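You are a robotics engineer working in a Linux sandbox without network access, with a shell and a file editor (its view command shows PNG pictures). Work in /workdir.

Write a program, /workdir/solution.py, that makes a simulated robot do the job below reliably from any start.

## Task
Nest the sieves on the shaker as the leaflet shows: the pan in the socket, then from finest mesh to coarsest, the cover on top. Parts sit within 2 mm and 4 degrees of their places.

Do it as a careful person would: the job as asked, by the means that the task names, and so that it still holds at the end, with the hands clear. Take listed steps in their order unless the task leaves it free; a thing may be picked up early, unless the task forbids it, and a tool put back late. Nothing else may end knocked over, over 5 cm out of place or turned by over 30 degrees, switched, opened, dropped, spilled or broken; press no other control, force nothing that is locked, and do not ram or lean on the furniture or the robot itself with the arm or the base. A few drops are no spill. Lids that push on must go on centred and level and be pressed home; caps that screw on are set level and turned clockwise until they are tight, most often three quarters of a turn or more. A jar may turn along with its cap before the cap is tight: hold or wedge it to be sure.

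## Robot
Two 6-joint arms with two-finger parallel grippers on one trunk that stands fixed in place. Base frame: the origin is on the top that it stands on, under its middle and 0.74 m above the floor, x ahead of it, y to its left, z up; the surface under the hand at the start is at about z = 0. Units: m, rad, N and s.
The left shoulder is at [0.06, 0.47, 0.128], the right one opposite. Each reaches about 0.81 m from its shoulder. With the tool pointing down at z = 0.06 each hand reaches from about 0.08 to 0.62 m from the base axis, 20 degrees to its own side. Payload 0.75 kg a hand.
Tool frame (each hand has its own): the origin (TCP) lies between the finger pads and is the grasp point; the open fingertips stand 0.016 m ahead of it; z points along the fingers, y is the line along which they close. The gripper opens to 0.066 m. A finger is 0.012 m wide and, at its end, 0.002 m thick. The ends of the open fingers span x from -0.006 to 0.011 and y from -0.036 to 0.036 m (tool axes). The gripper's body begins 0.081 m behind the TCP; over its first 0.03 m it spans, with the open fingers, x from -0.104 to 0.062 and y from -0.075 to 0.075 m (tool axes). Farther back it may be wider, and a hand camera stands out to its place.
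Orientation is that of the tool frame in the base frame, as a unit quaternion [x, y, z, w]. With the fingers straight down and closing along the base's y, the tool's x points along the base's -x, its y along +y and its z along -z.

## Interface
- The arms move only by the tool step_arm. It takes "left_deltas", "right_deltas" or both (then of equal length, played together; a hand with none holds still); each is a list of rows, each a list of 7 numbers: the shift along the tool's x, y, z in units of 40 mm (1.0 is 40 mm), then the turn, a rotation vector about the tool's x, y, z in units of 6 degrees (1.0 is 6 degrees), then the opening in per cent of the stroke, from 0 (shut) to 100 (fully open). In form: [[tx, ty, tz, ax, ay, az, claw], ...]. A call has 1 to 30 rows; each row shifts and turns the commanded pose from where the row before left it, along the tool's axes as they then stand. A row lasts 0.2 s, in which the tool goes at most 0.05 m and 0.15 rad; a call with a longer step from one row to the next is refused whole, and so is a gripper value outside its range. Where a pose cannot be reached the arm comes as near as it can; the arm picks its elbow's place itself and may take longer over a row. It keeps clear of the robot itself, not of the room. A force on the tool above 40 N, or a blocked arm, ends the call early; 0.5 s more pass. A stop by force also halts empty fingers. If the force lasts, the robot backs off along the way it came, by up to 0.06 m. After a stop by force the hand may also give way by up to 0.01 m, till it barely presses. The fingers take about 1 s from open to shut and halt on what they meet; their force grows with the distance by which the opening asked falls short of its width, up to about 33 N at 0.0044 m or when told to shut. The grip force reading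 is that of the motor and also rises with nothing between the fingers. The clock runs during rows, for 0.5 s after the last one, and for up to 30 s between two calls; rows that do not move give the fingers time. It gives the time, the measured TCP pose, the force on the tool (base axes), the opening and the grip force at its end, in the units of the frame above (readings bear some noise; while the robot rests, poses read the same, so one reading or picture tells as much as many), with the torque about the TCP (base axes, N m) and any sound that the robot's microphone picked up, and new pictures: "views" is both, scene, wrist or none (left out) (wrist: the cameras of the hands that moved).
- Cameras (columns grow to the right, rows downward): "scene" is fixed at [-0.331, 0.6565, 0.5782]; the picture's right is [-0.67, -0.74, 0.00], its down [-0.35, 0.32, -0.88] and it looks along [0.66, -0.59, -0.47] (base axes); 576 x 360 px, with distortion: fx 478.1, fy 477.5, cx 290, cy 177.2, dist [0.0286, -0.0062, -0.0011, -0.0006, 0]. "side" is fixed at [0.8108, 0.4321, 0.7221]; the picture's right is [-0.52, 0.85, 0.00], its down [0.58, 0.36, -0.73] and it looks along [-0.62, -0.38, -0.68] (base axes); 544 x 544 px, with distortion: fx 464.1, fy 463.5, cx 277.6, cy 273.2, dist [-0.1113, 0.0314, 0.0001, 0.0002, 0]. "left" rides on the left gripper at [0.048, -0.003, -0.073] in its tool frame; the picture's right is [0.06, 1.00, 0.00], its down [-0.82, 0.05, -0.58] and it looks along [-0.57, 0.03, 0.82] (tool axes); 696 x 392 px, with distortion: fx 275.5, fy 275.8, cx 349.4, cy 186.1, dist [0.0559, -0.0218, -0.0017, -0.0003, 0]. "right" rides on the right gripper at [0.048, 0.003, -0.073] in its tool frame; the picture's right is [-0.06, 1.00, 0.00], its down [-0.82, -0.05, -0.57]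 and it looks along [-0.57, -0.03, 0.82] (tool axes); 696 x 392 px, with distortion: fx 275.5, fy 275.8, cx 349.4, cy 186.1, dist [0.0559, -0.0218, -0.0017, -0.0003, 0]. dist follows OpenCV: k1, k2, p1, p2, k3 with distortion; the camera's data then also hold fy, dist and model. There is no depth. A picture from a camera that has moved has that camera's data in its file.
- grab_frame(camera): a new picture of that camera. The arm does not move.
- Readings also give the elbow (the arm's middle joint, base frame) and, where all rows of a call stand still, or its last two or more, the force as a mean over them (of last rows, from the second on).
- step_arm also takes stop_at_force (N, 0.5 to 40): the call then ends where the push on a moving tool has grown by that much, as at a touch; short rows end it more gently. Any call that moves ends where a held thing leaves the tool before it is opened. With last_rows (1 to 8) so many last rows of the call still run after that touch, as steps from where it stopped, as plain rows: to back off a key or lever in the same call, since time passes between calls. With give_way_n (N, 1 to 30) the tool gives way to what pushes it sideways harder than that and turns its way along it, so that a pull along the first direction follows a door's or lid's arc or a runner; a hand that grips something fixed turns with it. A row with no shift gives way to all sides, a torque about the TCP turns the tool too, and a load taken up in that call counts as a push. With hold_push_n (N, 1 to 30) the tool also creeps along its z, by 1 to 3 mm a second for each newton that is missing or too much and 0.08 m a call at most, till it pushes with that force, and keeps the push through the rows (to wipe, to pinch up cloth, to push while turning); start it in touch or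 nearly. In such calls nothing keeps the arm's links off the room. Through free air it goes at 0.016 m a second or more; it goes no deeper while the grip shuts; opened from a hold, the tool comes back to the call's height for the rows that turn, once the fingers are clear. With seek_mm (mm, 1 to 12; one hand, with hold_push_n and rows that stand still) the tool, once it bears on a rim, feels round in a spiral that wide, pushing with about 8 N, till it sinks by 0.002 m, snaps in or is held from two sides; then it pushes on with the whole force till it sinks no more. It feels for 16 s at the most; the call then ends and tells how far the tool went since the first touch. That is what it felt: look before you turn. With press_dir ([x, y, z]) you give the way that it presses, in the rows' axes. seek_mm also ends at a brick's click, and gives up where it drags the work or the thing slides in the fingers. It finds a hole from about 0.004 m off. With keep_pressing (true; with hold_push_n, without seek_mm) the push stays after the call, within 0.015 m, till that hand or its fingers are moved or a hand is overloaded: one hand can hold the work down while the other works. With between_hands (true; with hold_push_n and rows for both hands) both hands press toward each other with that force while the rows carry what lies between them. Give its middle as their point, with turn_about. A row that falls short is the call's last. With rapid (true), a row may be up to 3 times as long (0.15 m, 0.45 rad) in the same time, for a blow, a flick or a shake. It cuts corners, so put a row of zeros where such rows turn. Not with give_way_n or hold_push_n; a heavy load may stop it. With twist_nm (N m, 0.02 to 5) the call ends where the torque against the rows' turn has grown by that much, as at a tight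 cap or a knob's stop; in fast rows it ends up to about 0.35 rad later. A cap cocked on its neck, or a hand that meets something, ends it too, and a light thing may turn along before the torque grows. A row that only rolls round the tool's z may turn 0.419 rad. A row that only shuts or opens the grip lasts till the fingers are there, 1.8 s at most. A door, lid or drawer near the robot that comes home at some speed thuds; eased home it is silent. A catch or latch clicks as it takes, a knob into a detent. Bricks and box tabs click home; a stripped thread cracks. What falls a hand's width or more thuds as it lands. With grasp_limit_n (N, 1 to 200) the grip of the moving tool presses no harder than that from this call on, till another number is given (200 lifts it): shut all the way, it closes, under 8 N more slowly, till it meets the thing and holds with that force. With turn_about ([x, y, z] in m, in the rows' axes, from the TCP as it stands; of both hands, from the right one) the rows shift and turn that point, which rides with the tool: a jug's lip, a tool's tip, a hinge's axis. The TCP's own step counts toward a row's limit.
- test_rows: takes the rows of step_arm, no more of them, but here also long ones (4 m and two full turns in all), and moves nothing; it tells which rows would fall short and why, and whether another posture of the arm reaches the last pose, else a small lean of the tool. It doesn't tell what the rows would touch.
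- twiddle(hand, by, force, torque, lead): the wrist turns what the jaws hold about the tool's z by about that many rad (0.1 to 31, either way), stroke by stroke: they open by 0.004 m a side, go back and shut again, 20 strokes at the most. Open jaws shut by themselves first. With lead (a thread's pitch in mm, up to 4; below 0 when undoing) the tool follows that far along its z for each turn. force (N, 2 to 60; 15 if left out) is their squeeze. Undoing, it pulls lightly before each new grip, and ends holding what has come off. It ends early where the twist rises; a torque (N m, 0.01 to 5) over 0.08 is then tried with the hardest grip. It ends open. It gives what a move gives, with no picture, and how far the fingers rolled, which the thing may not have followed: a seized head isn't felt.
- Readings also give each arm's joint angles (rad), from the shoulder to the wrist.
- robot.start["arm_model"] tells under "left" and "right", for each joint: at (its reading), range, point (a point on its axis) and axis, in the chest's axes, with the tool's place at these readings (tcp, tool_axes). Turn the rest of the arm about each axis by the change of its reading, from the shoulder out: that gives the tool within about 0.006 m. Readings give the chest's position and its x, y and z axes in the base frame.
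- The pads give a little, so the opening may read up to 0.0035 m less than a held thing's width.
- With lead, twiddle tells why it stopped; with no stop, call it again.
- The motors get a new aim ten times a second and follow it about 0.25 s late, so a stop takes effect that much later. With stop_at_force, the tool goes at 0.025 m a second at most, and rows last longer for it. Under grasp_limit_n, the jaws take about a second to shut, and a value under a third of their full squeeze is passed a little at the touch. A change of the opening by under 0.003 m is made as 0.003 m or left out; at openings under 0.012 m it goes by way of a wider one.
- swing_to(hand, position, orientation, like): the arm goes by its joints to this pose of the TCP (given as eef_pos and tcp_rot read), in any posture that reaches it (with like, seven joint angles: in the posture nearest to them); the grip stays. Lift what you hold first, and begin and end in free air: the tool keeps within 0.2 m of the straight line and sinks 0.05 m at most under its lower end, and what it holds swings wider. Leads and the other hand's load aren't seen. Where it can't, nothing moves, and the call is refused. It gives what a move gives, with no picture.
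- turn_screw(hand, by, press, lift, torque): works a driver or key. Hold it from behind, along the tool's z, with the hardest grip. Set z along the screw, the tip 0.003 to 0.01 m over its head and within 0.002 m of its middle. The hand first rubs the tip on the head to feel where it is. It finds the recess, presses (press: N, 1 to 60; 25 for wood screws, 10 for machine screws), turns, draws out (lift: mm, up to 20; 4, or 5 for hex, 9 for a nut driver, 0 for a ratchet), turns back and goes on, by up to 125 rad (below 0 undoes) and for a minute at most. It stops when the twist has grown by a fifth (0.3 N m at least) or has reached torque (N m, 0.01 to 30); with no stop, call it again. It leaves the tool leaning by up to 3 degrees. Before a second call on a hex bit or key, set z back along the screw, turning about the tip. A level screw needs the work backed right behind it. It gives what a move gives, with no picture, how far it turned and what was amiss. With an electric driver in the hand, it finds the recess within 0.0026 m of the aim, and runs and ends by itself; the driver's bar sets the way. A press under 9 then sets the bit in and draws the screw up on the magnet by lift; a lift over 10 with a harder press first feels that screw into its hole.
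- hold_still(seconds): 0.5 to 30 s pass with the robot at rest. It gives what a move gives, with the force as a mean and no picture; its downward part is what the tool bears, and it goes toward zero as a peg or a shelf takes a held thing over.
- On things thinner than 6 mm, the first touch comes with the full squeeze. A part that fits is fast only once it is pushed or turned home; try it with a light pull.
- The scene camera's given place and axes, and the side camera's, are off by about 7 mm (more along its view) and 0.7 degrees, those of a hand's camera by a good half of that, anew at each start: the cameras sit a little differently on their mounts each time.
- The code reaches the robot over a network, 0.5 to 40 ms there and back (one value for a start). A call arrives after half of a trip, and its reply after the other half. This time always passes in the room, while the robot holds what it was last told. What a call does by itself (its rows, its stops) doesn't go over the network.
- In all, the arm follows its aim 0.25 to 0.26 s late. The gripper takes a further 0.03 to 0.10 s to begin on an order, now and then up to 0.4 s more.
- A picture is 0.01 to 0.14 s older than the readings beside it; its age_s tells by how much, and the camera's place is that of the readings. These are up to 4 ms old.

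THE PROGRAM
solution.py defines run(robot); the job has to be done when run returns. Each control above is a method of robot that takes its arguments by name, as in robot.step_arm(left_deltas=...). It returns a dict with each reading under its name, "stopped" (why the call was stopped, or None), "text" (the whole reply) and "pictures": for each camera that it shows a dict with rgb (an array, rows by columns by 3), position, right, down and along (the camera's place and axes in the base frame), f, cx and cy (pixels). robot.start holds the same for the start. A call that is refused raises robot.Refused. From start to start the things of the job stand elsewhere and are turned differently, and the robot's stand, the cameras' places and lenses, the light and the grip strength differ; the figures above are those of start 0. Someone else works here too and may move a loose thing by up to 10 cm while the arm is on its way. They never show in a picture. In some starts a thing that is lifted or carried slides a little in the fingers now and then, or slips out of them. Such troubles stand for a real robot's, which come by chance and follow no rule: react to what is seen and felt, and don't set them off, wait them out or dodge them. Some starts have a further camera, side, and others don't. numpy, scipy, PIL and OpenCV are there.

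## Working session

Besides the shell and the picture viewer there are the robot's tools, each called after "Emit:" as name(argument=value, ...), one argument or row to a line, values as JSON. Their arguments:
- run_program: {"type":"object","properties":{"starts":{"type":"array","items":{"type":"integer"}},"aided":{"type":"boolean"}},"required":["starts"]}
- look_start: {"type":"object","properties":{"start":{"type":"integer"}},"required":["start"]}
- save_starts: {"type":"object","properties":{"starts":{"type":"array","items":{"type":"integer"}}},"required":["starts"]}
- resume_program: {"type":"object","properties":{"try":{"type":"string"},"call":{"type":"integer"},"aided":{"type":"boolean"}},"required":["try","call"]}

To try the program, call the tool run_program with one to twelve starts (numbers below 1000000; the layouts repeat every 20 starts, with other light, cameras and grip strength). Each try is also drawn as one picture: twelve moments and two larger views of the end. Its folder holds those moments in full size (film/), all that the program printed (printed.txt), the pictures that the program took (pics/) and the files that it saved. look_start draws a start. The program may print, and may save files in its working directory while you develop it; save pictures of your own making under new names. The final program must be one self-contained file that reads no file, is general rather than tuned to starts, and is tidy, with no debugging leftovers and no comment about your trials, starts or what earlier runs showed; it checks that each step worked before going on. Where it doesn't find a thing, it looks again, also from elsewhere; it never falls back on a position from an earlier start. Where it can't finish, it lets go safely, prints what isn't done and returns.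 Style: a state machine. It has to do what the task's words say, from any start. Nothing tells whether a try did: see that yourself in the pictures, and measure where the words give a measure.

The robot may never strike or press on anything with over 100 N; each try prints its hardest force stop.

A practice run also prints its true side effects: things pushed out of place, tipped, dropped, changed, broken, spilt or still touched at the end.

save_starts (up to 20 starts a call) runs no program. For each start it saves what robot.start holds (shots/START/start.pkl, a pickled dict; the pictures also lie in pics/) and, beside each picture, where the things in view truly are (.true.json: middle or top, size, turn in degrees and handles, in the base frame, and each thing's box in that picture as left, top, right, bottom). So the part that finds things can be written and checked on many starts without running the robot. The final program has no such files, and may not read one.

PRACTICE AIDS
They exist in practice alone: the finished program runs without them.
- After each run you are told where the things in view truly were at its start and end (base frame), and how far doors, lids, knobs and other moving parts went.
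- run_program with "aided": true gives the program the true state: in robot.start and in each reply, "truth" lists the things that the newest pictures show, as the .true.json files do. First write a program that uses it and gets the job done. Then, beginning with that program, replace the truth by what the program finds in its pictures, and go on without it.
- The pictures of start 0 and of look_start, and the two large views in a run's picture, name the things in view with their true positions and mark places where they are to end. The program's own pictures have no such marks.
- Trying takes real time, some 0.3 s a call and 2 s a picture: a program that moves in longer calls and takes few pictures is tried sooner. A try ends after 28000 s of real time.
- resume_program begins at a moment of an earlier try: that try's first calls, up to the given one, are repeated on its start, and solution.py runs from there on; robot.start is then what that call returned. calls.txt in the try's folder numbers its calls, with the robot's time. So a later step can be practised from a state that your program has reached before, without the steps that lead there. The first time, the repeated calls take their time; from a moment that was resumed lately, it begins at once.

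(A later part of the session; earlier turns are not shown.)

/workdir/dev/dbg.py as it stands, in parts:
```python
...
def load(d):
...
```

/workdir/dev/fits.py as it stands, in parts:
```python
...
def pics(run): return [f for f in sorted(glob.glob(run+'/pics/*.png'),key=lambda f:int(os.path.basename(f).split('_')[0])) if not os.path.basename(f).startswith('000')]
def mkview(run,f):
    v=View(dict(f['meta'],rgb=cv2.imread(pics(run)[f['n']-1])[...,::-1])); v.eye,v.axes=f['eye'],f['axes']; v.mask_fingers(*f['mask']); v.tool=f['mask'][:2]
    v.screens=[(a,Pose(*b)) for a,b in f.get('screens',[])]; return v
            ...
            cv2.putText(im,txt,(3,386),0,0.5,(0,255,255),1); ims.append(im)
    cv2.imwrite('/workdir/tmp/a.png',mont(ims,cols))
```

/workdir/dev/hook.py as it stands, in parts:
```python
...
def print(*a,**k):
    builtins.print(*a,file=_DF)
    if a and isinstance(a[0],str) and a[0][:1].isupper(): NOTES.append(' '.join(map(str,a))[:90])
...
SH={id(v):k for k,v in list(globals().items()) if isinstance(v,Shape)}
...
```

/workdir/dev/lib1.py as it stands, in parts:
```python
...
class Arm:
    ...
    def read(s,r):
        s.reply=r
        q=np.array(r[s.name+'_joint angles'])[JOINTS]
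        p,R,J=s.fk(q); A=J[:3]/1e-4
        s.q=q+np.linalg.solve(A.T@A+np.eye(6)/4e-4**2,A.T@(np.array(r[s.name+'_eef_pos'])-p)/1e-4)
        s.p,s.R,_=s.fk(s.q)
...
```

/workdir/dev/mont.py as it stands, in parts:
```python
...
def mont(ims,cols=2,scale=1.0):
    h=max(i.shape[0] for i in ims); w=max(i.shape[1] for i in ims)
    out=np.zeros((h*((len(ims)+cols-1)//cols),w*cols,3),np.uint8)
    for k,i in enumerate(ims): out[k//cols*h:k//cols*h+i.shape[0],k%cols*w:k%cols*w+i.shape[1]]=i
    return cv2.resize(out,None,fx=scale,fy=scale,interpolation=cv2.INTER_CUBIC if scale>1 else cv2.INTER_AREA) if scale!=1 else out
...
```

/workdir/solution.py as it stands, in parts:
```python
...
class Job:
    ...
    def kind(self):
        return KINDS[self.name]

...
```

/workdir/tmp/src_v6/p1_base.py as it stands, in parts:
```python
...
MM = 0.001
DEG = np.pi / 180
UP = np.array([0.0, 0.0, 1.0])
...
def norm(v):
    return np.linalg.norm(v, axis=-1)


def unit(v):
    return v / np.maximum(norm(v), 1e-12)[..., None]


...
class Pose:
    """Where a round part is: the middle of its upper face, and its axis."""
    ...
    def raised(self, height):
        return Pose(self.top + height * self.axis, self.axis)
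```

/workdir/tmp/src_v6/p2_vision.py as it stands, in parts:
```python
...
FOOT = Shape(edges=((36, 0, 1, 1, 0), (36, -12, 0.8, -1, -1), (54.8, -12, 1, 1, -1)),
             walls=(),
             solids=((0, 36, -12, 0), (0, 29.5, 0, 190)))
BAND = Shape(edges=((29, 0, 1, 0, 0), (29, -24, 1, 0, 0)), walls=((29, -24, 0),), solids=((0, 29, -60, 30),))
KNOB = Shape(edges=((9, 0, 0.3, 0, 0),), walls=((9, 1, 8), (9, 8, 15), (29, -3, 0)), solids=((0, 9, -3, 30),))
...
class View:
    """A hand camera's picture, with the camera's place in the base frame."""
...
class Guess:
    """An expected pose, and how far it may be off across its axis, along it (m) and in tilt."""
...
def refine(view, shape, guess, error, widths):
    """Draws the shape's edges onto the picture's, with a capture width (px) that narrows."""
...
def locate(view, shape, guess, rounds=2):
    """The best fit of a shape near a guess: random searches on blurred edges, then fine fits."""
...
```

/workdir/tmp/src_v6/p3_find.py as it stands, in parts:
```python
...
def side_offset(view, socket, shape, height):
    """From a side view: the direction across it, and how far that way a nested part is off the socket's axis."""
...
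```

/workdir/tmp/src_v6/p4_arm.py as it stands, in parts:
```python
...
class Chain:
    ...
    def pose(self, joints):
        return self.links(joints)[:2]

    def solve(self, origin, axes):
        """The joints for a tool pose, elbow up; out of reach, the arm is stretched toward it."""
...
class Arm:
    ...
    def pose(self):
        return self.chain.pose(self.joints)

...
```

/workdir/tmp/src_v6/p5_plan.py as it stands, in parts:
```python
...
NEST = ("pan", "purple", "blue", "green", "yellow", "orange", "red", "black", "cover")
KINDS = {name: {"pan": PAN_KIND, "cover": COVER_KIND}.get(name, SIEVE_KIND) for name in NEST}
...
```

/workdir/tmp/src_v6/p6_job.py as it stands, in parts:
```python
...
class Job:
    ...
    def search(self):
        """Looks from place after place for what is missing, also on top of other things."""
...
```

```bash
cd /workdir && cat > dev/levels.py <<'E'
import sys
args=sys.argv[1:]; __name__='x'
exec(open('/workdir/dev/fits.py').read())
from multiprocessing import Pool
def job(run):
    L=pickle.load(open(run+'/log.pkl','rb')); S=L.get('side',[]); ev=[]
    for k,g in enumerate(L['gauge']):
        pair=S[2*k:2*k+2]; lev=pair[0]['level']; vs=[mkview(run,s) for s in pair]; offs=[]; ms=[]
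        for l in range(0,lev+1):
            h=sum(KINDS[n].rise for n in NEST[:l+1])
            r=[side_offset(v,s['socket'],KNOB if l==8 else BAND,h) for v,s in zip(vs,pair)]
            offs.append(np.linalg.solve(np.array([x[0][:2] for x in r]),[x[1] for x in r])/MM); ms.append(min(x[2] for x in r))
        ev.append(dict(level=lev,offs=np.array(offs),match=np.array(ms),low=g['low'],base=g['base']))
    return run,ev
runs=sorted(sum([glob.glob(a) for a in args],[]))
with Pool(6) as p: R=dict(p.map(job,runs))
pickle.dump(R,open('tmp/levels.pkl','wb'))
E
nproc; time python3 dev/levels.py 'runs/017*' 'runs/018*' 'runs/020_start111'
cat > dev/levels2.py <<'E'
import pickle,numpy as np,sys
np.set_printoptions(precision=2,suppress=True,linewidth=200)
R=pickle.load(open('/workdir/tmp/levels.pkl','rb'))
rows=[]
for run,ev in R.items():
    for a,b in zip(ev,ev[1:]):
        if b['level']!=a['level']+1: continue
        l=b['level']; h=b['low']['h']; c,s=np.cos(h),np.sin(h); M=np.array([[c,s],[-s,c]])
        base=b['base'][:2]*1000; tgt=a['offs'][l-1]-base/max(np.linalg.norm(base),1e-9)*min(np.linalg.norm(base),1)
        rows.append(dict(run=run[5:],l=l,arm=b['low']['arm'],d1=M@(b['offs'][l-1]-a['offs'][l-1]),d2=M@(b['offs'][l-2]-a['offs'][l-2]),up=M@(b['offs'][l]-tgt),rel=M@(b['offs'][l]-b['offs'][l-1]),err=M@b['low']['err'][:2]*1000,ez=b['low']['err'][2]*1000,tilt=M@b['low']['axis'][:2]*57.3,m=b['match'][l-1]))
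A=lambda k,f=lambda r:True:np.array([r[k] for r in rows if f(r)])
for name,f in (('left',lambda r:r['arm']=='left' and r['l']<8),('right',lambda r:r['arm']=='right' and r['l']<8),('cover',lambda r:r['l']==8)):
    print(name,len(A('l',f)))
    for k in('d1','d2','up','rel','err','tilt','ez'): print('   ',k,'mean',A(k,f).mean(0),'sd',A(k,f).std(0))
print('|d1| pct',np.percentile(np.linalg.norm(A('d1'),axis=1),[10,25,50,75,90,97,100]))
print('|d2| pct',np.percentile(np.linalg.norm(A('d2'),axis=1),[10,25,50,75,90,97,100]))
print('|rel| pct',np.percentile(np.linalg.norm(A('rel'),axis=1),[10,25,50,75,90,97,100]))
fin=np.array([np.linalg.norm(ev[-1]['offs'],axis=1) for ev in R.values()]); print('final by level mean',fin.mean(0),'max per run',np.sort(fin.max(1)))
print('match by level',np.array([ev[-1]['match'] for ev in R.values()]).min(0))
if len(sys.argv)>1:
  for r in sorted(rows,key=lambda r:-np.linalg.norm(r['d1']))[:int(sys.argv[1])]: print(r['run'],r['l'],r['arm'][0],*['%s %s'%(k,r[k]) for k in('d1','up','rel','err','tilt')],'ez %.1f'%r['ez'])
E
python3 dev/levels2.py 14
```

```text
2Traceback (most recent call last):
  File "/workdir/dev/levels.py", line 16, in <module>
    with Pool(6) as p: R=dict(p.map(job,runs))
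                              ~~~~~^^^^^^^^^^
    return self._map_async(func, iterable, mapstar, chunksize).get()
           ~~~~~~~~~~~~~~~~~~~~~~~~~~~~~~~~~~~~~~~~~~~~~~~~~~~~~~~^^
    raise self._value
    put(task)
    ~~~^^^^^^
    self._send_bytes(_ForkingPickler.dumps(obj))
                     ~~~~~~~~~~~~~~~~~~~~~^^^^^
    cls(buf, protocol).dump(obj)
    ~~~~~~~~~~~~~~~~~~~~~~~^^^^^
_pickle.PicklingError: Can't pickle <function job at 0x7fb57cf79580>: import of module 'x' failed

real	0m0.751s
user	0m0.593s
sys	0m0.132s
Traceback (most recent call last):
  File "/workdir/dev/levels2.py", line 3, in <module>
    R=pickle.load(open('/workdir/tmp/levels.pkl','rb'))
                  ~~~~^^^^^^^^^^^^^^^^^^^^^^^^^^^^^^^^
FileNotFoundError: [Errno 2] No such file or directory: '/workdir/tmp/levels.pkl'
```

```bash
cd /workdir && sed -i 's/^with Pool(6) as p: R=dict(p.map(job,runs))/R=dict(map(job,runs))/' dev/levels.py && time python3 dev/levels.py 'runs/017*' 'runs/018*' 'runs/020_start111' && python3 dev/levels2.py 14
```

```text
left 63
    d1 mean [ 0.22 -0.24] sd [0.52 0.5 ]
    d2 mean [ 0.08 -0.04] sd [0.26 0.23]
    up mean [ 0.2  -0.12] sd [0.54 0.49]
    rel mean [ 0.04 -0.04] sd [0.26 0.33]
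    err mean [-0.16 -0.14] sd [0.51 0.43]
    tilt mean [-0.34 -0.05] sd [0.71 0.27]
    ez mean 0.9955370893726693 sd 0.49182246811518654
right 63
    d1 mean [0.38 0.04] sd [0.57 0.46]
    d2 mean [0.21 0.02] sd [0.35 0.27]
    up mean [ 0.4  -0.14] sd [0.5  0.43]
    rel mean [0.18 0.07] sd [0.42 0.34]
    err mean [ 0.22 -0.2 ] sd [0.45 0.47]
    tilt mean [-0.04 -0.03] sd [0.58 0.2 ]
    ez mean 1.0289539429068637 sd 0.558526136676846
cover 21
    d1 mean [ 0.31 -0.56] sd [0.6 0.6]
    d2 mean [ 0.07 -0.27] sd [0.26 0.49]
    up mean [ 0.27 -0.32] sd [0.52 0.44]
    rel mean [ 0.1  -0.11] sd [0.26 0.37]
    err mean [-0.   -0.18] sd [0.39 0.37]
    tilt mean [-0.17 -0.1 ] sd [0.33 0.16]
    ez mean 0.9621566014694268 sd 0.5081258075021636
|d1| pct [0.18 0.3  0.51 1.04 1.47 1.8  2.28]
|d2| pct [0.08 0.13 0.24 0.41 0.76 1.14 1.77]
|rel| pct [0.16 0.27 0.4  0.56 0.7  0.9  1.84]
final by level mean [0.46 0.59 0.59 0.5  0.42 0.44 0.54 0.62 0.72] max per run [0.65 0.66 0.68 0.7  0.7  0.76 0.76 0.77 0.84 0.86 0.87 0.89 0.9  0.9  1.01 1.03 1.13 1.17 1.21 1.23 1.5 ]
match by level [0.52 0.46 0.48 0.64 0.61 0.64 0.64 0.63 0.53]
017_start37 3 l d1 [-1.5  -1.73] up [-1.23 -1.24] rel [-0.24 -0.36] err [-0.11 -0.57] tilt [-0.54 -0.1 ] ez 1.2
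017_start37 7 r d1 [ 2.01 -0.34] up [ 1.   -0.32] rel [-0.06  0.04] err [-0.36 -0.77] tilt [-0.54 -0.12] ez 0.6
018_start58 5 l d1 [ 0.26 -1.87] up [-0.01 -1.04] rel [ 0.01 -0.13] err [-0.41 -0.68] tilt [-0.08  0.22] ez 1.5
017_start16 3 l d1 [1.86 0.21] up [1.18 0.69] rel [0.31 0.34] err [0.43 0.3 ] tilt [-1.11  0.1 ] ez 1.5
018_start48 8 l d1 [ 1.58 -0.89] up [ 1.   -0.54] rel [ 0.15 -0.27] err [ 0.25 -0.15] tilt [-0.11 -0.02] ez 1.1
017_start13 6 l d1 [1.68 0.57] up [1.68 0.43] rel [ 0.28 -0.09] err [0.15 0.28] tilt [-0.68  0.01] ez 1.2
017_start37 8 l d1 [ 0.4  -1.71] up [ 0.17 -0.63] rel [0.1  0.14] err [-0.19 -0.43] tilt [0.2  0.15] ez 1.3
018_start52 4 r d1 [ 1.7  -0.07] up [ 1.7  -0.42] rel [0.45 0.05] err [ 0.23 -0.43] tilt [-1.37 -0.13] ez 1.0
018_start49 8 l d1 [ 0.63 -1.51] up [ 0.11 -1.33] rel [ 0.23 -0.49] err [-0.03 -0.19] tilt [-0.34 -0.25] ez -0.1
018_start41 3 l d1 [ 1.28 -0.97] up [ 1.07 -0.49] rel [-0.   -0.39] err [ 0.84 -0.66] tilt [ 0.17 -0.08] ez 0.8
020_start111 8 l d1 [ 1.04 -1.2 ] up [ 1.04 -0.59] rel [0.08 0.52] err [ 0.55 -0.24] tilt [-0.27 -0.12] ez 0.8
018_start48 2 r d1 [ 1.38 -0.71] up [ 1.42 -0.31] rel [0.63 0.01] err [ 1.15 -0.75] tilt [-0.11  0.07] ez -0.0
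017_start31 7 r d1 [0.   1.55] up [-0.22  0.07] rel [-0.11 -0.55] err [ 0.05 -0.44] tilt [-0.07 -0.14] ez 0.4
018_start41 8 l d1 [-0.48 -1.46] up [-0.21 -0.42] rel [0.48 0.06] err [-0.57 -0.1 ] tilt [-0.44 -0.14] ez 0.4
real	0m45.373s
user	0m44.634s
sys	0m0.468s
```

```bash
cd /workdir && cat runs/019_start104/pics/765_right.json | head -c 900; echo; cat > dev/final.py <<'E'
# offsets of all levels from the side pictures of a clean run. usage: final.py [all] runs...
import sys,json
args=sys.argv[1:]; __name__='x'
exec(open('/workdir/dev/fits.py').read())
ALL='all' in args
def view(f):
    m=json.load(open(f[:-4]+'.json')); m=m.get('camera',m) if isinstance(m.get('camera'),dict) else m
    return View(dict(m,rgb=cv2.imread(f)[...,::-1]))
def isside(v,f):
    a=v.axes[2]; return abs(a[1])>0.45 and abs(a[2])<0.62 and 0.2<v.eye[2]<0.34
def meas(v,f,top):
    d=np.array([v.axes[2][0],v.axes[2][1],0]); 
    fit=locate(v,FOOT,Guess(Pose(top,UP),8*MM,8*MM,3*DEG))
    foot=refine(v,FOOT,Guess(fit.pose,2*MM,MM,2*DEG),np.zeros(5),(1.4,0.9,0.6,0.6)); out=[]
    for l in range(9):
        place=foot.pose.raised(sum(KINDS[n].rise for n in NEST[:l+1]))
        p=refine(v,KNOB if l==8 else BAND,Guess(place,2*MM,MM,0.01*DEG),np.zeros(5),(3,2,1.4,0.9,0.6,0.6))
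        ac=unit(np.cross(place.axis,place.top-v.eye)); out.append((ac[:2],(p.pose.top-place.top)@ac/MM,min(p.match,foot.match)))
    return out
for run in [a for a in args if a!='all']:
    P=pics(run); top=None
    import re
    V=[(f,view(f)) for f in P]; S=[(f,v) for f,v in V if isside(v,f)]
    print(run,len(S),[os.path.basename(f)[:-4] for f,v in S][-4:])
    pairs=[(S[i],S[i+1]) for i in range(len(S)-1) if S[i][0][-8:]!=S[i+1][0][-8:] and P.index(S[i+1][0])==P.index(S[i][0])+1]
    for pair in (pairs if ALL else pairs[-1:]):
        (f,a),(g,b)=pair
        A=np.array([a.axes[2][:2],-b.axes[2][:2]]).T; t=np.linalg.solve(A,(b.eye-a.eye)[:2]); top=np.r_[a.eye[:2]+t[0]*a.axes[2][:2],0.084]
        top=np.array(SH[run]) if 'SH' in globals() else top
        r=[meas(v,f,top) for f,v in pair]
        print(os.path.basename(f)[:3],' '.join('(%.1f,%.1f)'%tuple(np.linalg.solve(np.array([x[0],y[0]]),[x[1],y[1]])) if min(x[2],y[2])>0.4 else '--' for x,y in zip(*r)))
E
python3 dev/final.py all runs/019_start104
```

```text
{"position": [0.1915, -0.2371, 0.2743], "right": [-0.6433, 0.7595, 0.0968], "down": [0.3629, 0.1912, 0.912], "along": [0.6741, 0.6219, -0.3986], "f": 275.5, "cx": 349.4, "cy": 186.1, "fy": 275.8, "dist": [0.0559, -0.0218, -0.0017, -0.0003, 0], "model": "radial", "age_s": 0.03}
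runs/019_start104 62 ['748_left', '756_left', '762_left', '765_right']
136 (-0.2,-0.3) (-0.1,-0.6) -- -- -- -- -- -- --
189 (-0.3,-0.0) (-0.1,-0.3) (0.3,1.2) -- -- -- -- -- --
245 (-0.3,0.1) (-0.0,-0.2) (-0.1,0.4) (-0.3,0.1) -- -- -- -- --
301 (-0.4,0.1) (-0.1,-0.2) (-0.2,0.9) (-0.4,1.1) (-0.3,0.9) -- -- -- --
360 (-0.1,0.0) (0.1,-0.2) (-0.1,1.0) (-0.3,1.0) (0.2,0.4) (0.1,-0.6) (0.2,-0.8) -- --
608 (0.0,-0.5) (0.3,-0.9) (1.1,-1.3) (1.2,-1.9) (1.5,-2.6) (1.6,-3.7) (1.4,-4.1) -- --
664 (0.2,-0.5) (0.4,-0.8) (0.9,-1.3) (1.2,-1.8) (1.4,-2.5) (1.4,-3.4) (1.3,-3.6) (1.8,-2.9) --
707 (0.1,-0.5) (0.4,-0.8) (0.9,-1.1) (1.3,-1.8) (1.4,-1.9) (0.8,-0.9) (0.7,-0.6) (0.3,0.1) --
762 (0.1,-0.4) (0.4,-0.8) (1.1,-1.2) (1.1,-1.6) (1.3,-1.8) (0.5,-0.8) (0.3,-0.7) (0.0,-1.2) (0.1,-1.2)
```

```bash
cd /workdir && python3 - <<'E'
import sys,json
__name__='x'
exec(open('/workdir/dev/fits.py').read())
run='runs/019_start104'; P=[f for f in pics(run) if 366<int(os.path.basename(f).split('_')[0])<615]
print([os.path.basename(f)[:-4] for f in P])
ims=[]
for f in P[:24]:
    im=cv2.imread(f)[:,130:570]; im=cv2.resize(im,None,fx=0.6,fy=0.6,interpolation=cv2.INTER_AREA); cv2.putText(im,os.path.basename(f)[:-4],(3,14),0,0.5,(0,255,255),1); ims.append(im)
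cv2.imwrite('tmp/a.png',mont(ims,6))
E
grep grab runs/019_start104/calls.txt | awk '$2>366 && $2<615 {printf "%s@%s ",$1,$2}'
```

```text
['367_left', '369_left', '381_left', '390_left', '393_left', '413_left', '421_left', '425_left', '448_left', '455_left', '461_left', '483_left', '496_left', '500_left', '521_left', '529_left', '534_left', '555_left', '563_left', '568_left', '589_left', '600_left', '605_left', '608_left', '611_right', '613_right']
309@370.2 318@376.3 323@381.8 325@385.2 328@391.8 331@397.5 333@405.3 344@413.2 353@420.9 356@429.0 375@443.8 383@449.1 387@453.7 409@470.7 416@475.2 421@480.7 443@497.9 455@506.1 459@510.4 480@526.5 488@531.8 492@536.4 513@553.0 521@558.3 525@562.9 546@579.3 557@586.7 562@592.0 564@595.7 567@602.4 569@605.7 571@610.2 
```

View /workdir/tmp/a.png

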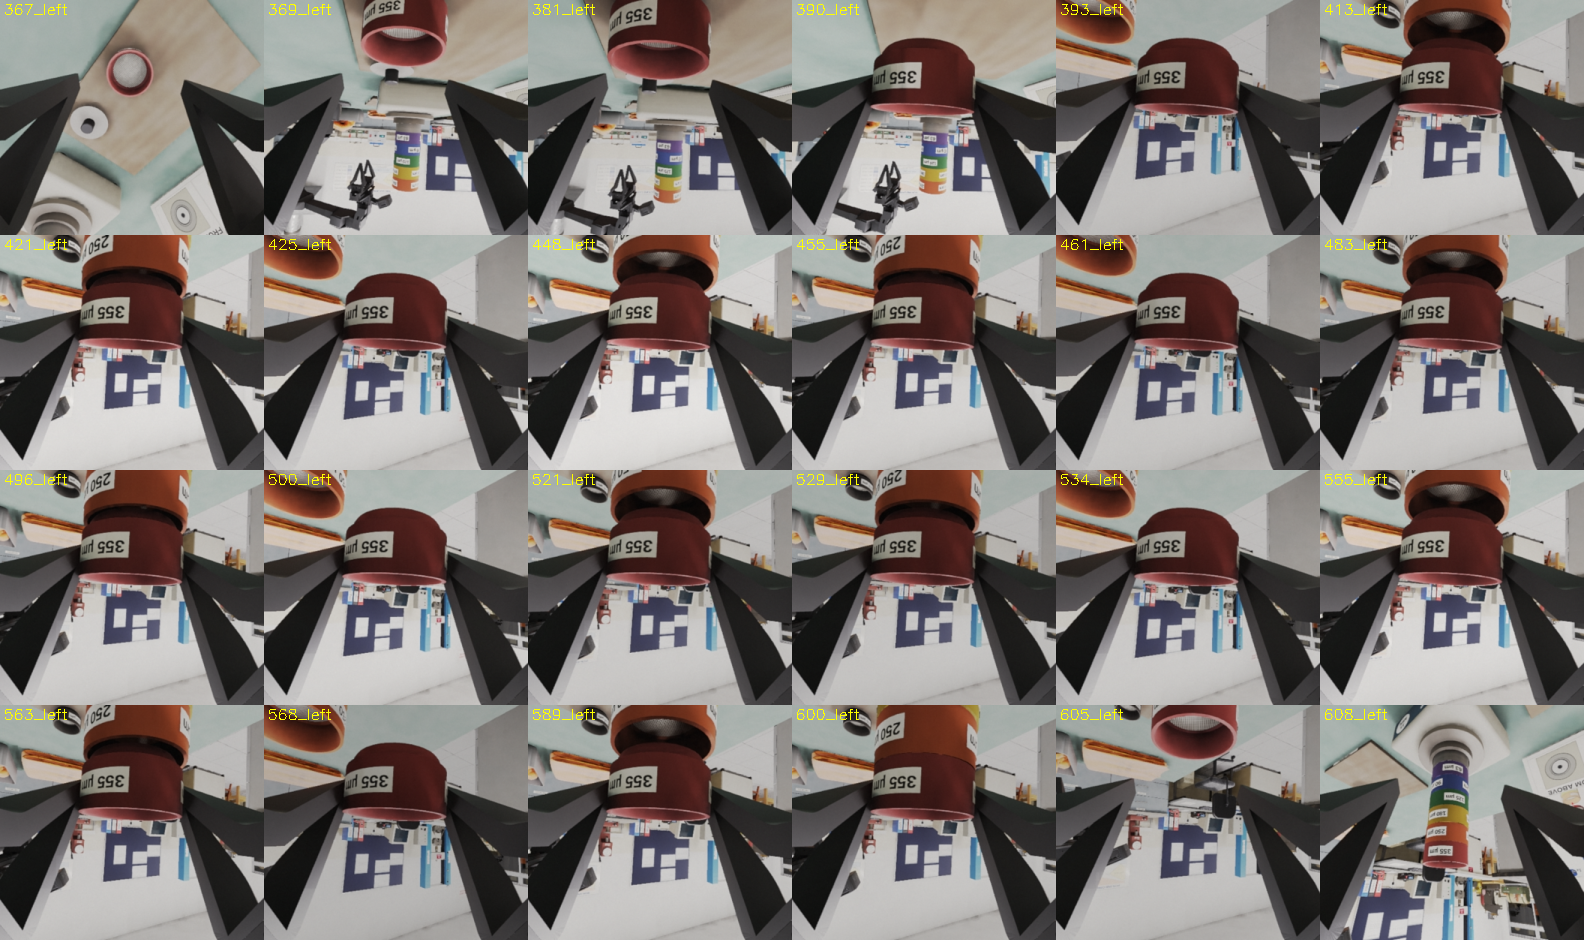

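Emit:
save_starts(
  starts=[104],
)

```text
shots/104: start.pkl, pics/000_scene.true.json, pics/000_right.true.json, pics/000_left.true.json, pics/000_side.true.json
```

```bash
cd /workdir && cat > dev/replay.py <<'E'
# replays the pictures of a run through the debug build, with a robot that follows its commands exactly
import sys,os,glob,json,pickle,cv2,numpy as np
from scipy.spatial.transform import Rotation as Ro
run=os.path.abspath(sys.argv[1]); n=run.split('start')[-1]
src=open(sys.argv[2] if len(sys.argv)>2 else '/workdir/solution.py').read()
P=[f for f in sorted(glob.glob(run+'/pics/*.png'),key=lambda f:int(os.path.basename(f).split('_')[0])) if not os.path.basename(f).startswith('000')]
start=pickle.load(open('/workdir/shots/%s/start.pkl'%n,'rb'))
os.chdir(run); G={'__name__':'__main__'}; exec(compile(src,'sol','exec'),G)
class R:
    class Refused(Exception): pass
    def __init__(s): s.start=start; s.i=0; s.st={k:v for k,v in start.items() if k!='pictures'}
    def step_arm(s,**k):
        for key,rows in k.items():
            h=key.split('_')[0]; p=np.array(s.st[h+'_eef_pos']); A=Ro.from_quat(s.st[h+'_tcp_rot']).as_matrix()
            for r in rows: p=p+A@np.array(r[:3])*0.04; A=A@Ro.from_rotvec(np.radians(6)*np.array(r[3:6])).as_matrix()
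            s.st[h+'_eef_pos']=p; s.st[h+'_tcp_rot']=Ro.from_matrix(A).as_quat()
            s.st[h+'_opening']=rows[-1][6]*0.00066 if rows[-1][6] else G['ST']['job'].kind.width-0.002
        return dict(s.st,stopped=None,text='')
    def grab_frame(s,camera):
        f=P[s.i]; s.i+=1; assert camera in f,(f,camera); m=json.load(open(f[:-4]+'.json')); m['rgb']=cv2.imread(f)[...,::-1]
        arm=[a for a in G['ST']['job'].arms if a.name==camera][0]
        A=np.array([m[k] for k in('right','down','along')]).T@arm.mount[1]
        s.st[camera+'_eef_pos']=m['position']-A@arm.mount[0]; s.st[camera+'_tcp_rot']=Ro.from_matrix(A).as_quat()
        return dict(pictures={camera:m})
G['run'](R())
E
ls shots/104 && time python3 dev/replay.py runs/019_start104 && grep -v nudge runs/019_start104/debug.txt | sed -n '/> choose red/,/> accept red/p' | grep -v travel | cut -c1-150
```

```text
pics
start.pkl
END level 9 pics 118 cpu 69 {'search': 1, 'retry': 5, 'shift': 1} [] gauges [0.6, 1.3, 0.3, 1.0, 0.6, 4.3, 3.3, 0.3, 1.2]
> choose red right try 0
   scan pic 66 {'red': 0.84, 'cover': 0.85} True
   grasp cost 2.4 lean 50 swerve -23 offsets [-0.6  0.1  0.2  1.8  0.8 -2.2]
> reach red left try 1
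   fit#57 pic67 SIEVE m0.68 s0.89 d [-0.2 -0.1 -0.3] tilt [ 0.2 -0.1] tool [17.9  4.5 41. ]
   fit#58 pic68 SIEVE m0.69 s0.91 d [ 0.2 -0.   0.3] tilt [ 0.2 -0.1] tool [15.8 -1.1 17.2]
> grip red left try 1
   opening 0.056
> lift red left try 1
   fit#59 pic69 SIEVE m0.66 s0.73 d [ 0.2 -1.2  1.6] tilt [ 1.  -0.6] tool [-5.3  0.2  0.5]
> carry red left try 1
   fit#60 pic70 SIEVE m0.65 s0.72 d [-0.  -0.1 -0. ] tilt [-0.2 -0.2] tool [-5.3  0.1  0.6]
   fit#61 pic70 SIEVE m0.62 s0.61 d [ 0.1 -0.8 -0.2] tilt [0.1 0.4] tool [ 29.6 -68.   47.1]
> align red left try 1
   fit#62 pic71 SIEVE m0.71 s0.73 d [-0.   0.1  0. ] tilt [-0.5  0.4] tool [-5.3  0.1  0.6]
   fit#63 pic71 SIEVE m0.57 s0.54 d [-0.1  0.6  0.2] tilt [0.  0.2] tool [27.   1.5 21.4]
> lower red left try 1
   fit#64 pic72 SIEVE m0.79 s0.72 d [ 0.   0.1 -0. ] tilt [-0.9  1.8] tool [-5.2  0.1  0.5]
   final err [ 0.6 -3.4  6.3]
> retry red left try 1
> carry red left try 2
   fit#65 pic73 SIEVE m0.64 s0.72 d [ 0.1 -0.1 -0.1] tilt [ 0.8 -1.4] tool [-5.3  0.1  0.7]
   fit#66 pic73 SIEVE m0.61 s0.57 d [ 0.6 -2.4 -2.1] tilt [-0.4  0.3] tool [ 31.8 -66.1  41. ]
> align red left try 2
   fit#67 pic74 SIEVE m0.73 s0.72 d [-0.1  0.1  0. ] tilt [-0.6  0.8] tool [-5.3  0.1  0.6]
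   fit#68 pic74 SIEVE m0.39 s0.53 d [-0.2 -0.3  0.3] tilt [-0.1  0. ] tool [24.6  1.1 25.1]
> lower red left try 2
   fit#69 pic75 SIEVE m0.78 s0.72 d [-0.  0.  0.] tilt [-0.9  1.9] tool [-5.2  0.1  0.5]
   final err [0.4 0.2 8.4]
> retry red left try 2
> carry red left try 3
   fit#70 pic76 SIEVE m0.66 s0.73 d [ 0.1 -0.1 -0.1] tilt [ 0.9 -1.5] tool [-5.3  0.1  0.7]
   fit#71 pic76 SIEVE m0.62 s0.53 d [-0.1 -0.5 -0.3] tilt [-0.3  0.2] tool [ 33.7 -65.5  44.9]
> align red left try 3
   fit#72 pic77 SIEVE m0.71 s0.72 d [-0.1  0.1  0.1] tilt [-0.3  0.5] tool [-5.3  0.1  0.6]
   fit#73 pic77 SIEVE m0.35 s0.54 d [ 0.1 -0.3  0.4] tilt [-0.   0.1] tool [24.5 -0.3 25.6]
> lower red left try 3
   fit#74 pic78 SIEVE m0.80 s0.73 d [-0.1  0.2 -0. ] tilt [-0.9  2.2] tool [-5.2  0.1  0.4]
   final err [-0.7  1.2  8.7]
> retry red left try 3
> carry red left try 4
   fit#75 pic79 SIEVE m0.68 s0.73 d [ 0.1 -0.1 -0. ] tilt [ 0.8 -1.1] tool [-5.3  0.1  0.6]
   fit#76 pic79 SIEVE m0.62 s0.63 d [ 0.3 -0.3  0.1] tilt [-0.2  0.3] tool [ 28.6 -65.6  42.1]
> align red left try 4
   fit#77 pic80 SIEVE m0.74 s0.73 d [-0.   0.1 -0. ] tilt [-0.2 -0.2] tool [-5.2  0.1  0.5]
   fit#78 pic80 SIEVE m0.33 s0.50 d [-0.4  0.2  0.1] tilt [0.  0.1] tool [23.4 -0.2 24.7]
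> lower red left try 4
   fit#79 pic81 SIEVE m0.75 s0.73 d [-0.1  0.1  0.1] tilt [-0.4  1.4] tool [-5.1  0.1  0.4]
   final err [-0.3  0.6  9. ]
> retry red left try 4
> carry red left try 5
   fit#80 pic82 SIEVE m0.66 s0.72 d [ 0.1 -0.2 -0. ] tilt [ 0.9 -1.4] tool [-5.2  0.1  0.6]
   fit#81 pic82 SIEVE m0.63 s0.61 d [ 0.   0.3 -0.1] tilt [-0.2  0.4] tool [ 29.7 -65.8  40.6]
> align red left try 5
   fit#82 pic83 SIEVE m0.72 s0.73 d [-0.1  0.2  0.1] tilt [-0.7  0.9] tool [-5.2  0.2  0.4]
   fit#83 pic83 SIEVE m0.38 s0.54 d [-0.2  0.4  0.2] tilt [-0.1  0.1] tool [25.3  0.7 26. ]
> lower red left try 5
   fit#84 pic84 SIEVE m0.78 s0.73 d [-0.1  0.1  0. ] tilt [-0.8  1.8] tool [-5.1  0.2  0.2]
   final err [-0.6  0.3  9.2]
> retry red left try 5
> carry red left try 6
   fit#85 pic85 SIEVE m0.67 s0.73 d [ 0.1 -0.3 -0.1] tilt [ 1.2 -1.2] tool [-5.2  0.1  0.5]
   fit#86 pic85 SIEVE m0.62 s0.61 d [-0.   0.1  0. ] tilt [-0.2  0.3] tool [ 29.6 -65.5  42.1]
> align red left try 6
   fit#87 pic86 SIEVE m0.71 s0.73 d [-0.1  0.2  0.1] tilt [-0.5  0.8] tool [-5.2  0.1  0.3]
   fit#88 pic86 SIEVE m0.39 s0.55 d [-0.2 -0.   0.3] tilt [-0.1  0.1] tool [25.2 -0.3 25.8]
> lower red left try 6
   fit#89 pic87 SIEVE m0.72 s0.73 d [-0.2 -0.  -0. ] tilt [-1.1  1.3] tool [-5.1 -0.1  0.3]
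   final err [-0.3 -0.   4. ]
> release red left try 6
   fit#90 pic88 SIEVE m0.69 s0.85 d [0.6 0.4 2.5] tilt [-0.   0.4] tool [25.8  3.1 45.9]
> gauge red left try 6
   side pic89 left off -2.10 m0.69
   side pic90 right off -3.90 m0.69
   gauge red [ 1.3 -4.1] true None
> accept red right try 6
real	1m8.358s
user	1m7.406s
sys	0m1.408s
```

```bash
cd /workdir && python3 - <<'E'
import pickle,numpy as np
np.set_printoptions(precision=2,suppress=True,linewidth=200)
R=pickle.load(open('tmp/levels.pkl','rb'))
def drag(offs,top,play):
    out=[top]
    for o in offs[::-1]:
        d=o-out[-1]; n=np.linalg.norm(d); out.append(out[-1]+d*min(1,play/max(n,1e-9)))
    return np.array(out[::-1])
for play in (0.3,0.4,0.5,0.6,0.7,0.8,1,9):
    E=[]
    for ev in R.values():
        for a,b in zip(ev,ev[1:]):
            if b['level']==a['level']+1 and b['level']>=3: E.append((drag(a['offs'],b['offs'][-1],play)-b['offs'])[-4:-1])
    print(play,np.sqrt((np.array(E)**2).sum(2).mean(0)))
s=pickle.load(open('shots/104/start.pkl','rb')); print(np.array(s['arm_model']['left']['range']).T)
E
cat dev/plancheck.py | head -30
```

```text
0.3 [0.31 0.37 0.38]
0.4 [0.26 0.33 0.38]
0.5 [0.24 0.34 0.41]
0.6 [0.24 0.36 0.44]
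0.7 [0.24 0.38 0.48]
0.8 [0.24 0.4  0.53]
1 [0.24 0.43 0.62]
9 [0.24 0.45 0.86]
[[-3.05 -1.82  0.    0.03 -3.05 -1.83 -3.05]
 [ 3.05  1.22  0.    3.11  3.05  2.2   3.05]]
import json
exec(open('/workdir/dev/dbg.py').read())
class R: pass
for st in range(20):
    r=R(); r.start=pickle.load(open(f'shots/{st}/start.pkl','rb')); T={}
    for f in glob.glob(f'shots/{st}/pics/*.true.json'):
        d=json.load(open(f)); d=d.get('things',d) if isinstance(d,dict) else d
        if isinstance(d,dict): d=[v for v in d.values() if isinstance(v,list)][0]
        T.update(truthmap(d))
    j=Job(r); arm=j.arms[0]
    class V: pass
    v=V(); v.arm=arm; v.read=arm.read; v.tool=arm.pose
    for n in NEST+('socket',):
        k='shaker' if n=='socket' else n
        if k in T: j.world.record(n,v,Pose(true_top(k,T[k]),UP),0)
    out=[]; sock=j.world.where('socket').top
    for l,n in enumerate(NEST):
        j.level=l
        if n in j.world.latest:
            g=j.plan()
            if g is None: out.append(n[:2]+' NONE')
            else:
                ch=g.arm.chain; q=ch.solve(*tool_for(g.grip,j.seat(),ch.heading(sock)))
                if g.cost>2.5 or (g.arm.side*j.world.where(n).top[1]<0): out.append('%s %s c%.0f l%.0f b%.2f'%(n[:2],g.arm.name[0]+("X" if g.arm.side*j.world.where(n).top[1]<0 else ""),g.cost,np.arctan2(-g.grip.axis[0],-g.grip.axis[2])/DEG,ch.bend(q)))
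        else: out.append(n[:2]+'?')
        j.world.record(n,v,j.seat(),0)
    hs=[]
    for a in j.arms:
        q=plan_side_look(a,sock,j.posts()); o,ax=a.chain.pose(q); hs.append('%.0f/%.0f'%(np.arctan2(ax[1,2],ax[0,2])/DEG,clearance(a,q,j.posts())/MM))
    print(st,(sock[:2]*1000).round().astype(int),hs,' | '.join(out))
```

```bash
cd /workdir && cat > dev/entry.py <<'E'
import sys,re,glob,numpy as np
np.set_printoptions(precision=1,suppress=True,linewidth=200)
rows=[]
for run in sorted(sum([glob.glob(a) for a in sys.argv[1:]],[])):
    cur=None; lean=0
    for line in open(run+'/debug.txt'):
        m=re.search(r'lean (\d+)',line)
        if m: lean=int(m.group(1))
        if line.startswith('> '):
            if cur: cur['next']=line.split()[1]; rows.append(cur); cur=None
            if line.startswith('> lower'): cur=dict(run=run[5:],name=line.split()[2],arm=line.split()[3][0],lean=lean,e=[])
        m=re.search(r'nudge.*err \[(.*)\]',line)
        if m and cur: cur['e'].append([float(x) for x in m.group(1).split()])
S=[r for r in rows if r['name']!='pan' and r['e']]
for r in S:
    e=np.array(r['e']); z=e[(e[:,2]<8.5)&(e[:,2]>4.5)]; r['entry']=z[np.linalg.norm(z[:,:2],axis=1).argmax(),:2] if len(z) else np.zeros(2)
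    z=e[e[:,2]<7]; r['in']=z[np.linalg.norm(z[:,:2],axis=1).argmax(),:2] if len(z) else np.zeros(2)
for lo,hi in((0,30),(31,44),(45,49),(50,60)):
    x=[r for r in S if lo<=r['lean']<=hi]
    if x: print('lean',lo,hi,len(x),'entry',np.percentile([np.linalg.norm(r['entry']) for r in x],[50,90,100]),'inside',np.percentile([np.linalg.norm(r['in']) for r in x],[50,90,100]),'steps',np.mean([len(r['e']) for r in x]).round(1))
print('retries',[(r['run'][-7:],r['name'],r['lean']) for r in rows if r['next']!='release'])
for r in sorted(S,key=lambda r:-np.linalg.norm(r['in']))[:5]: print(r['run'],r['name'],r['arm'],r['lean'],' '.join('(%.1f,%.1f,%.1f)'%tuple(x) for x in r['e']))
E
python3 dev/entry.py 'runs/017*' 'runs/018*' 'runs/020*'
```

```text
lean 0 30 101 entry [0.6 1.2 2.3] inside [0.9 1.5 2.3] steps 8.4
lean 31 44 40 entry [0.6 1.2 2.7] inside [0.8 1.6 2.7] steps 8.2
lean 45 49 18 entry [0.8 1.  2.1] inside [0.9 1.4 2.1] steps 8.6
lean 50 60 17 entry [0.6 0.8 1.1] inside [1.  1.6 2.2] steps 7.7
retries [('start37', 'green', 35), ('start48', 'pan', 20), ('start48', 'pan', 20), ('tart104', 'pan', 20)]
018_start47 red l 40 (-0.1,-0.3,13.1) (-0.1,0.6,9.8) (-0.8,2.6,6.7) (-0.9,0.2,6.8) (0.1,-0.0,7.4) (0.4,-0.7,5.2) (0.1,-2.0,0.8) (0.0,-1.4,0.6) (-1.3,-0.4,0.5) (-1.3,-0.3,0.5) (-0.1,0.5,0.8)
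017_start31 green l 30 (0.3,-1.3,14.7) (0.3,-1.7,11.6) (-0.3,-1.1,9.3) (-0.4,0.5,8.7) (0.6,0.8,9.4) (0.3,2.3,6.3) (-0.4,-0.1,5.9) (0.3,-0.6,5.1) (0.2,-1.9,1.4) (0.1,-1.6,1.0) (0.5,-1.7,0.5) (0.3,-0.6,0.6)
020_start111 cover l 50 (-1.0,0.2,15.2) (-0.5,0.1,14.9) (-0.2,-0.2,11.2) (0.1,-0.0,9.2) (-0.1,-0.8,4.0) (0.8,-2.0,2.5) (0.3,-0.9,0.4) (0.3,0.1,0.4)
018_start43 orange l 45 (-0.1,-0.5,13.1) (-0.1,-0.3,11.0) (0.1,-0.0,11.1) (0.4,1.3,8.7) (0.4,1.5,8.3) (-0.5,-0.2,7.1) (-0.2,-2.1,6.1) (-0.2,-1.6,6.1) (-0.0,0.0,3.6) (0.2,-0.0,2.3) (-0.3,0.3,1.0)
020_start111 green l 30 (0.3,0.2,11.6) (0.2,0.5,9.5) (0.9,1.9,6.5) (0.2,0.2,2.5) (0.3,0.0,1.8)
```

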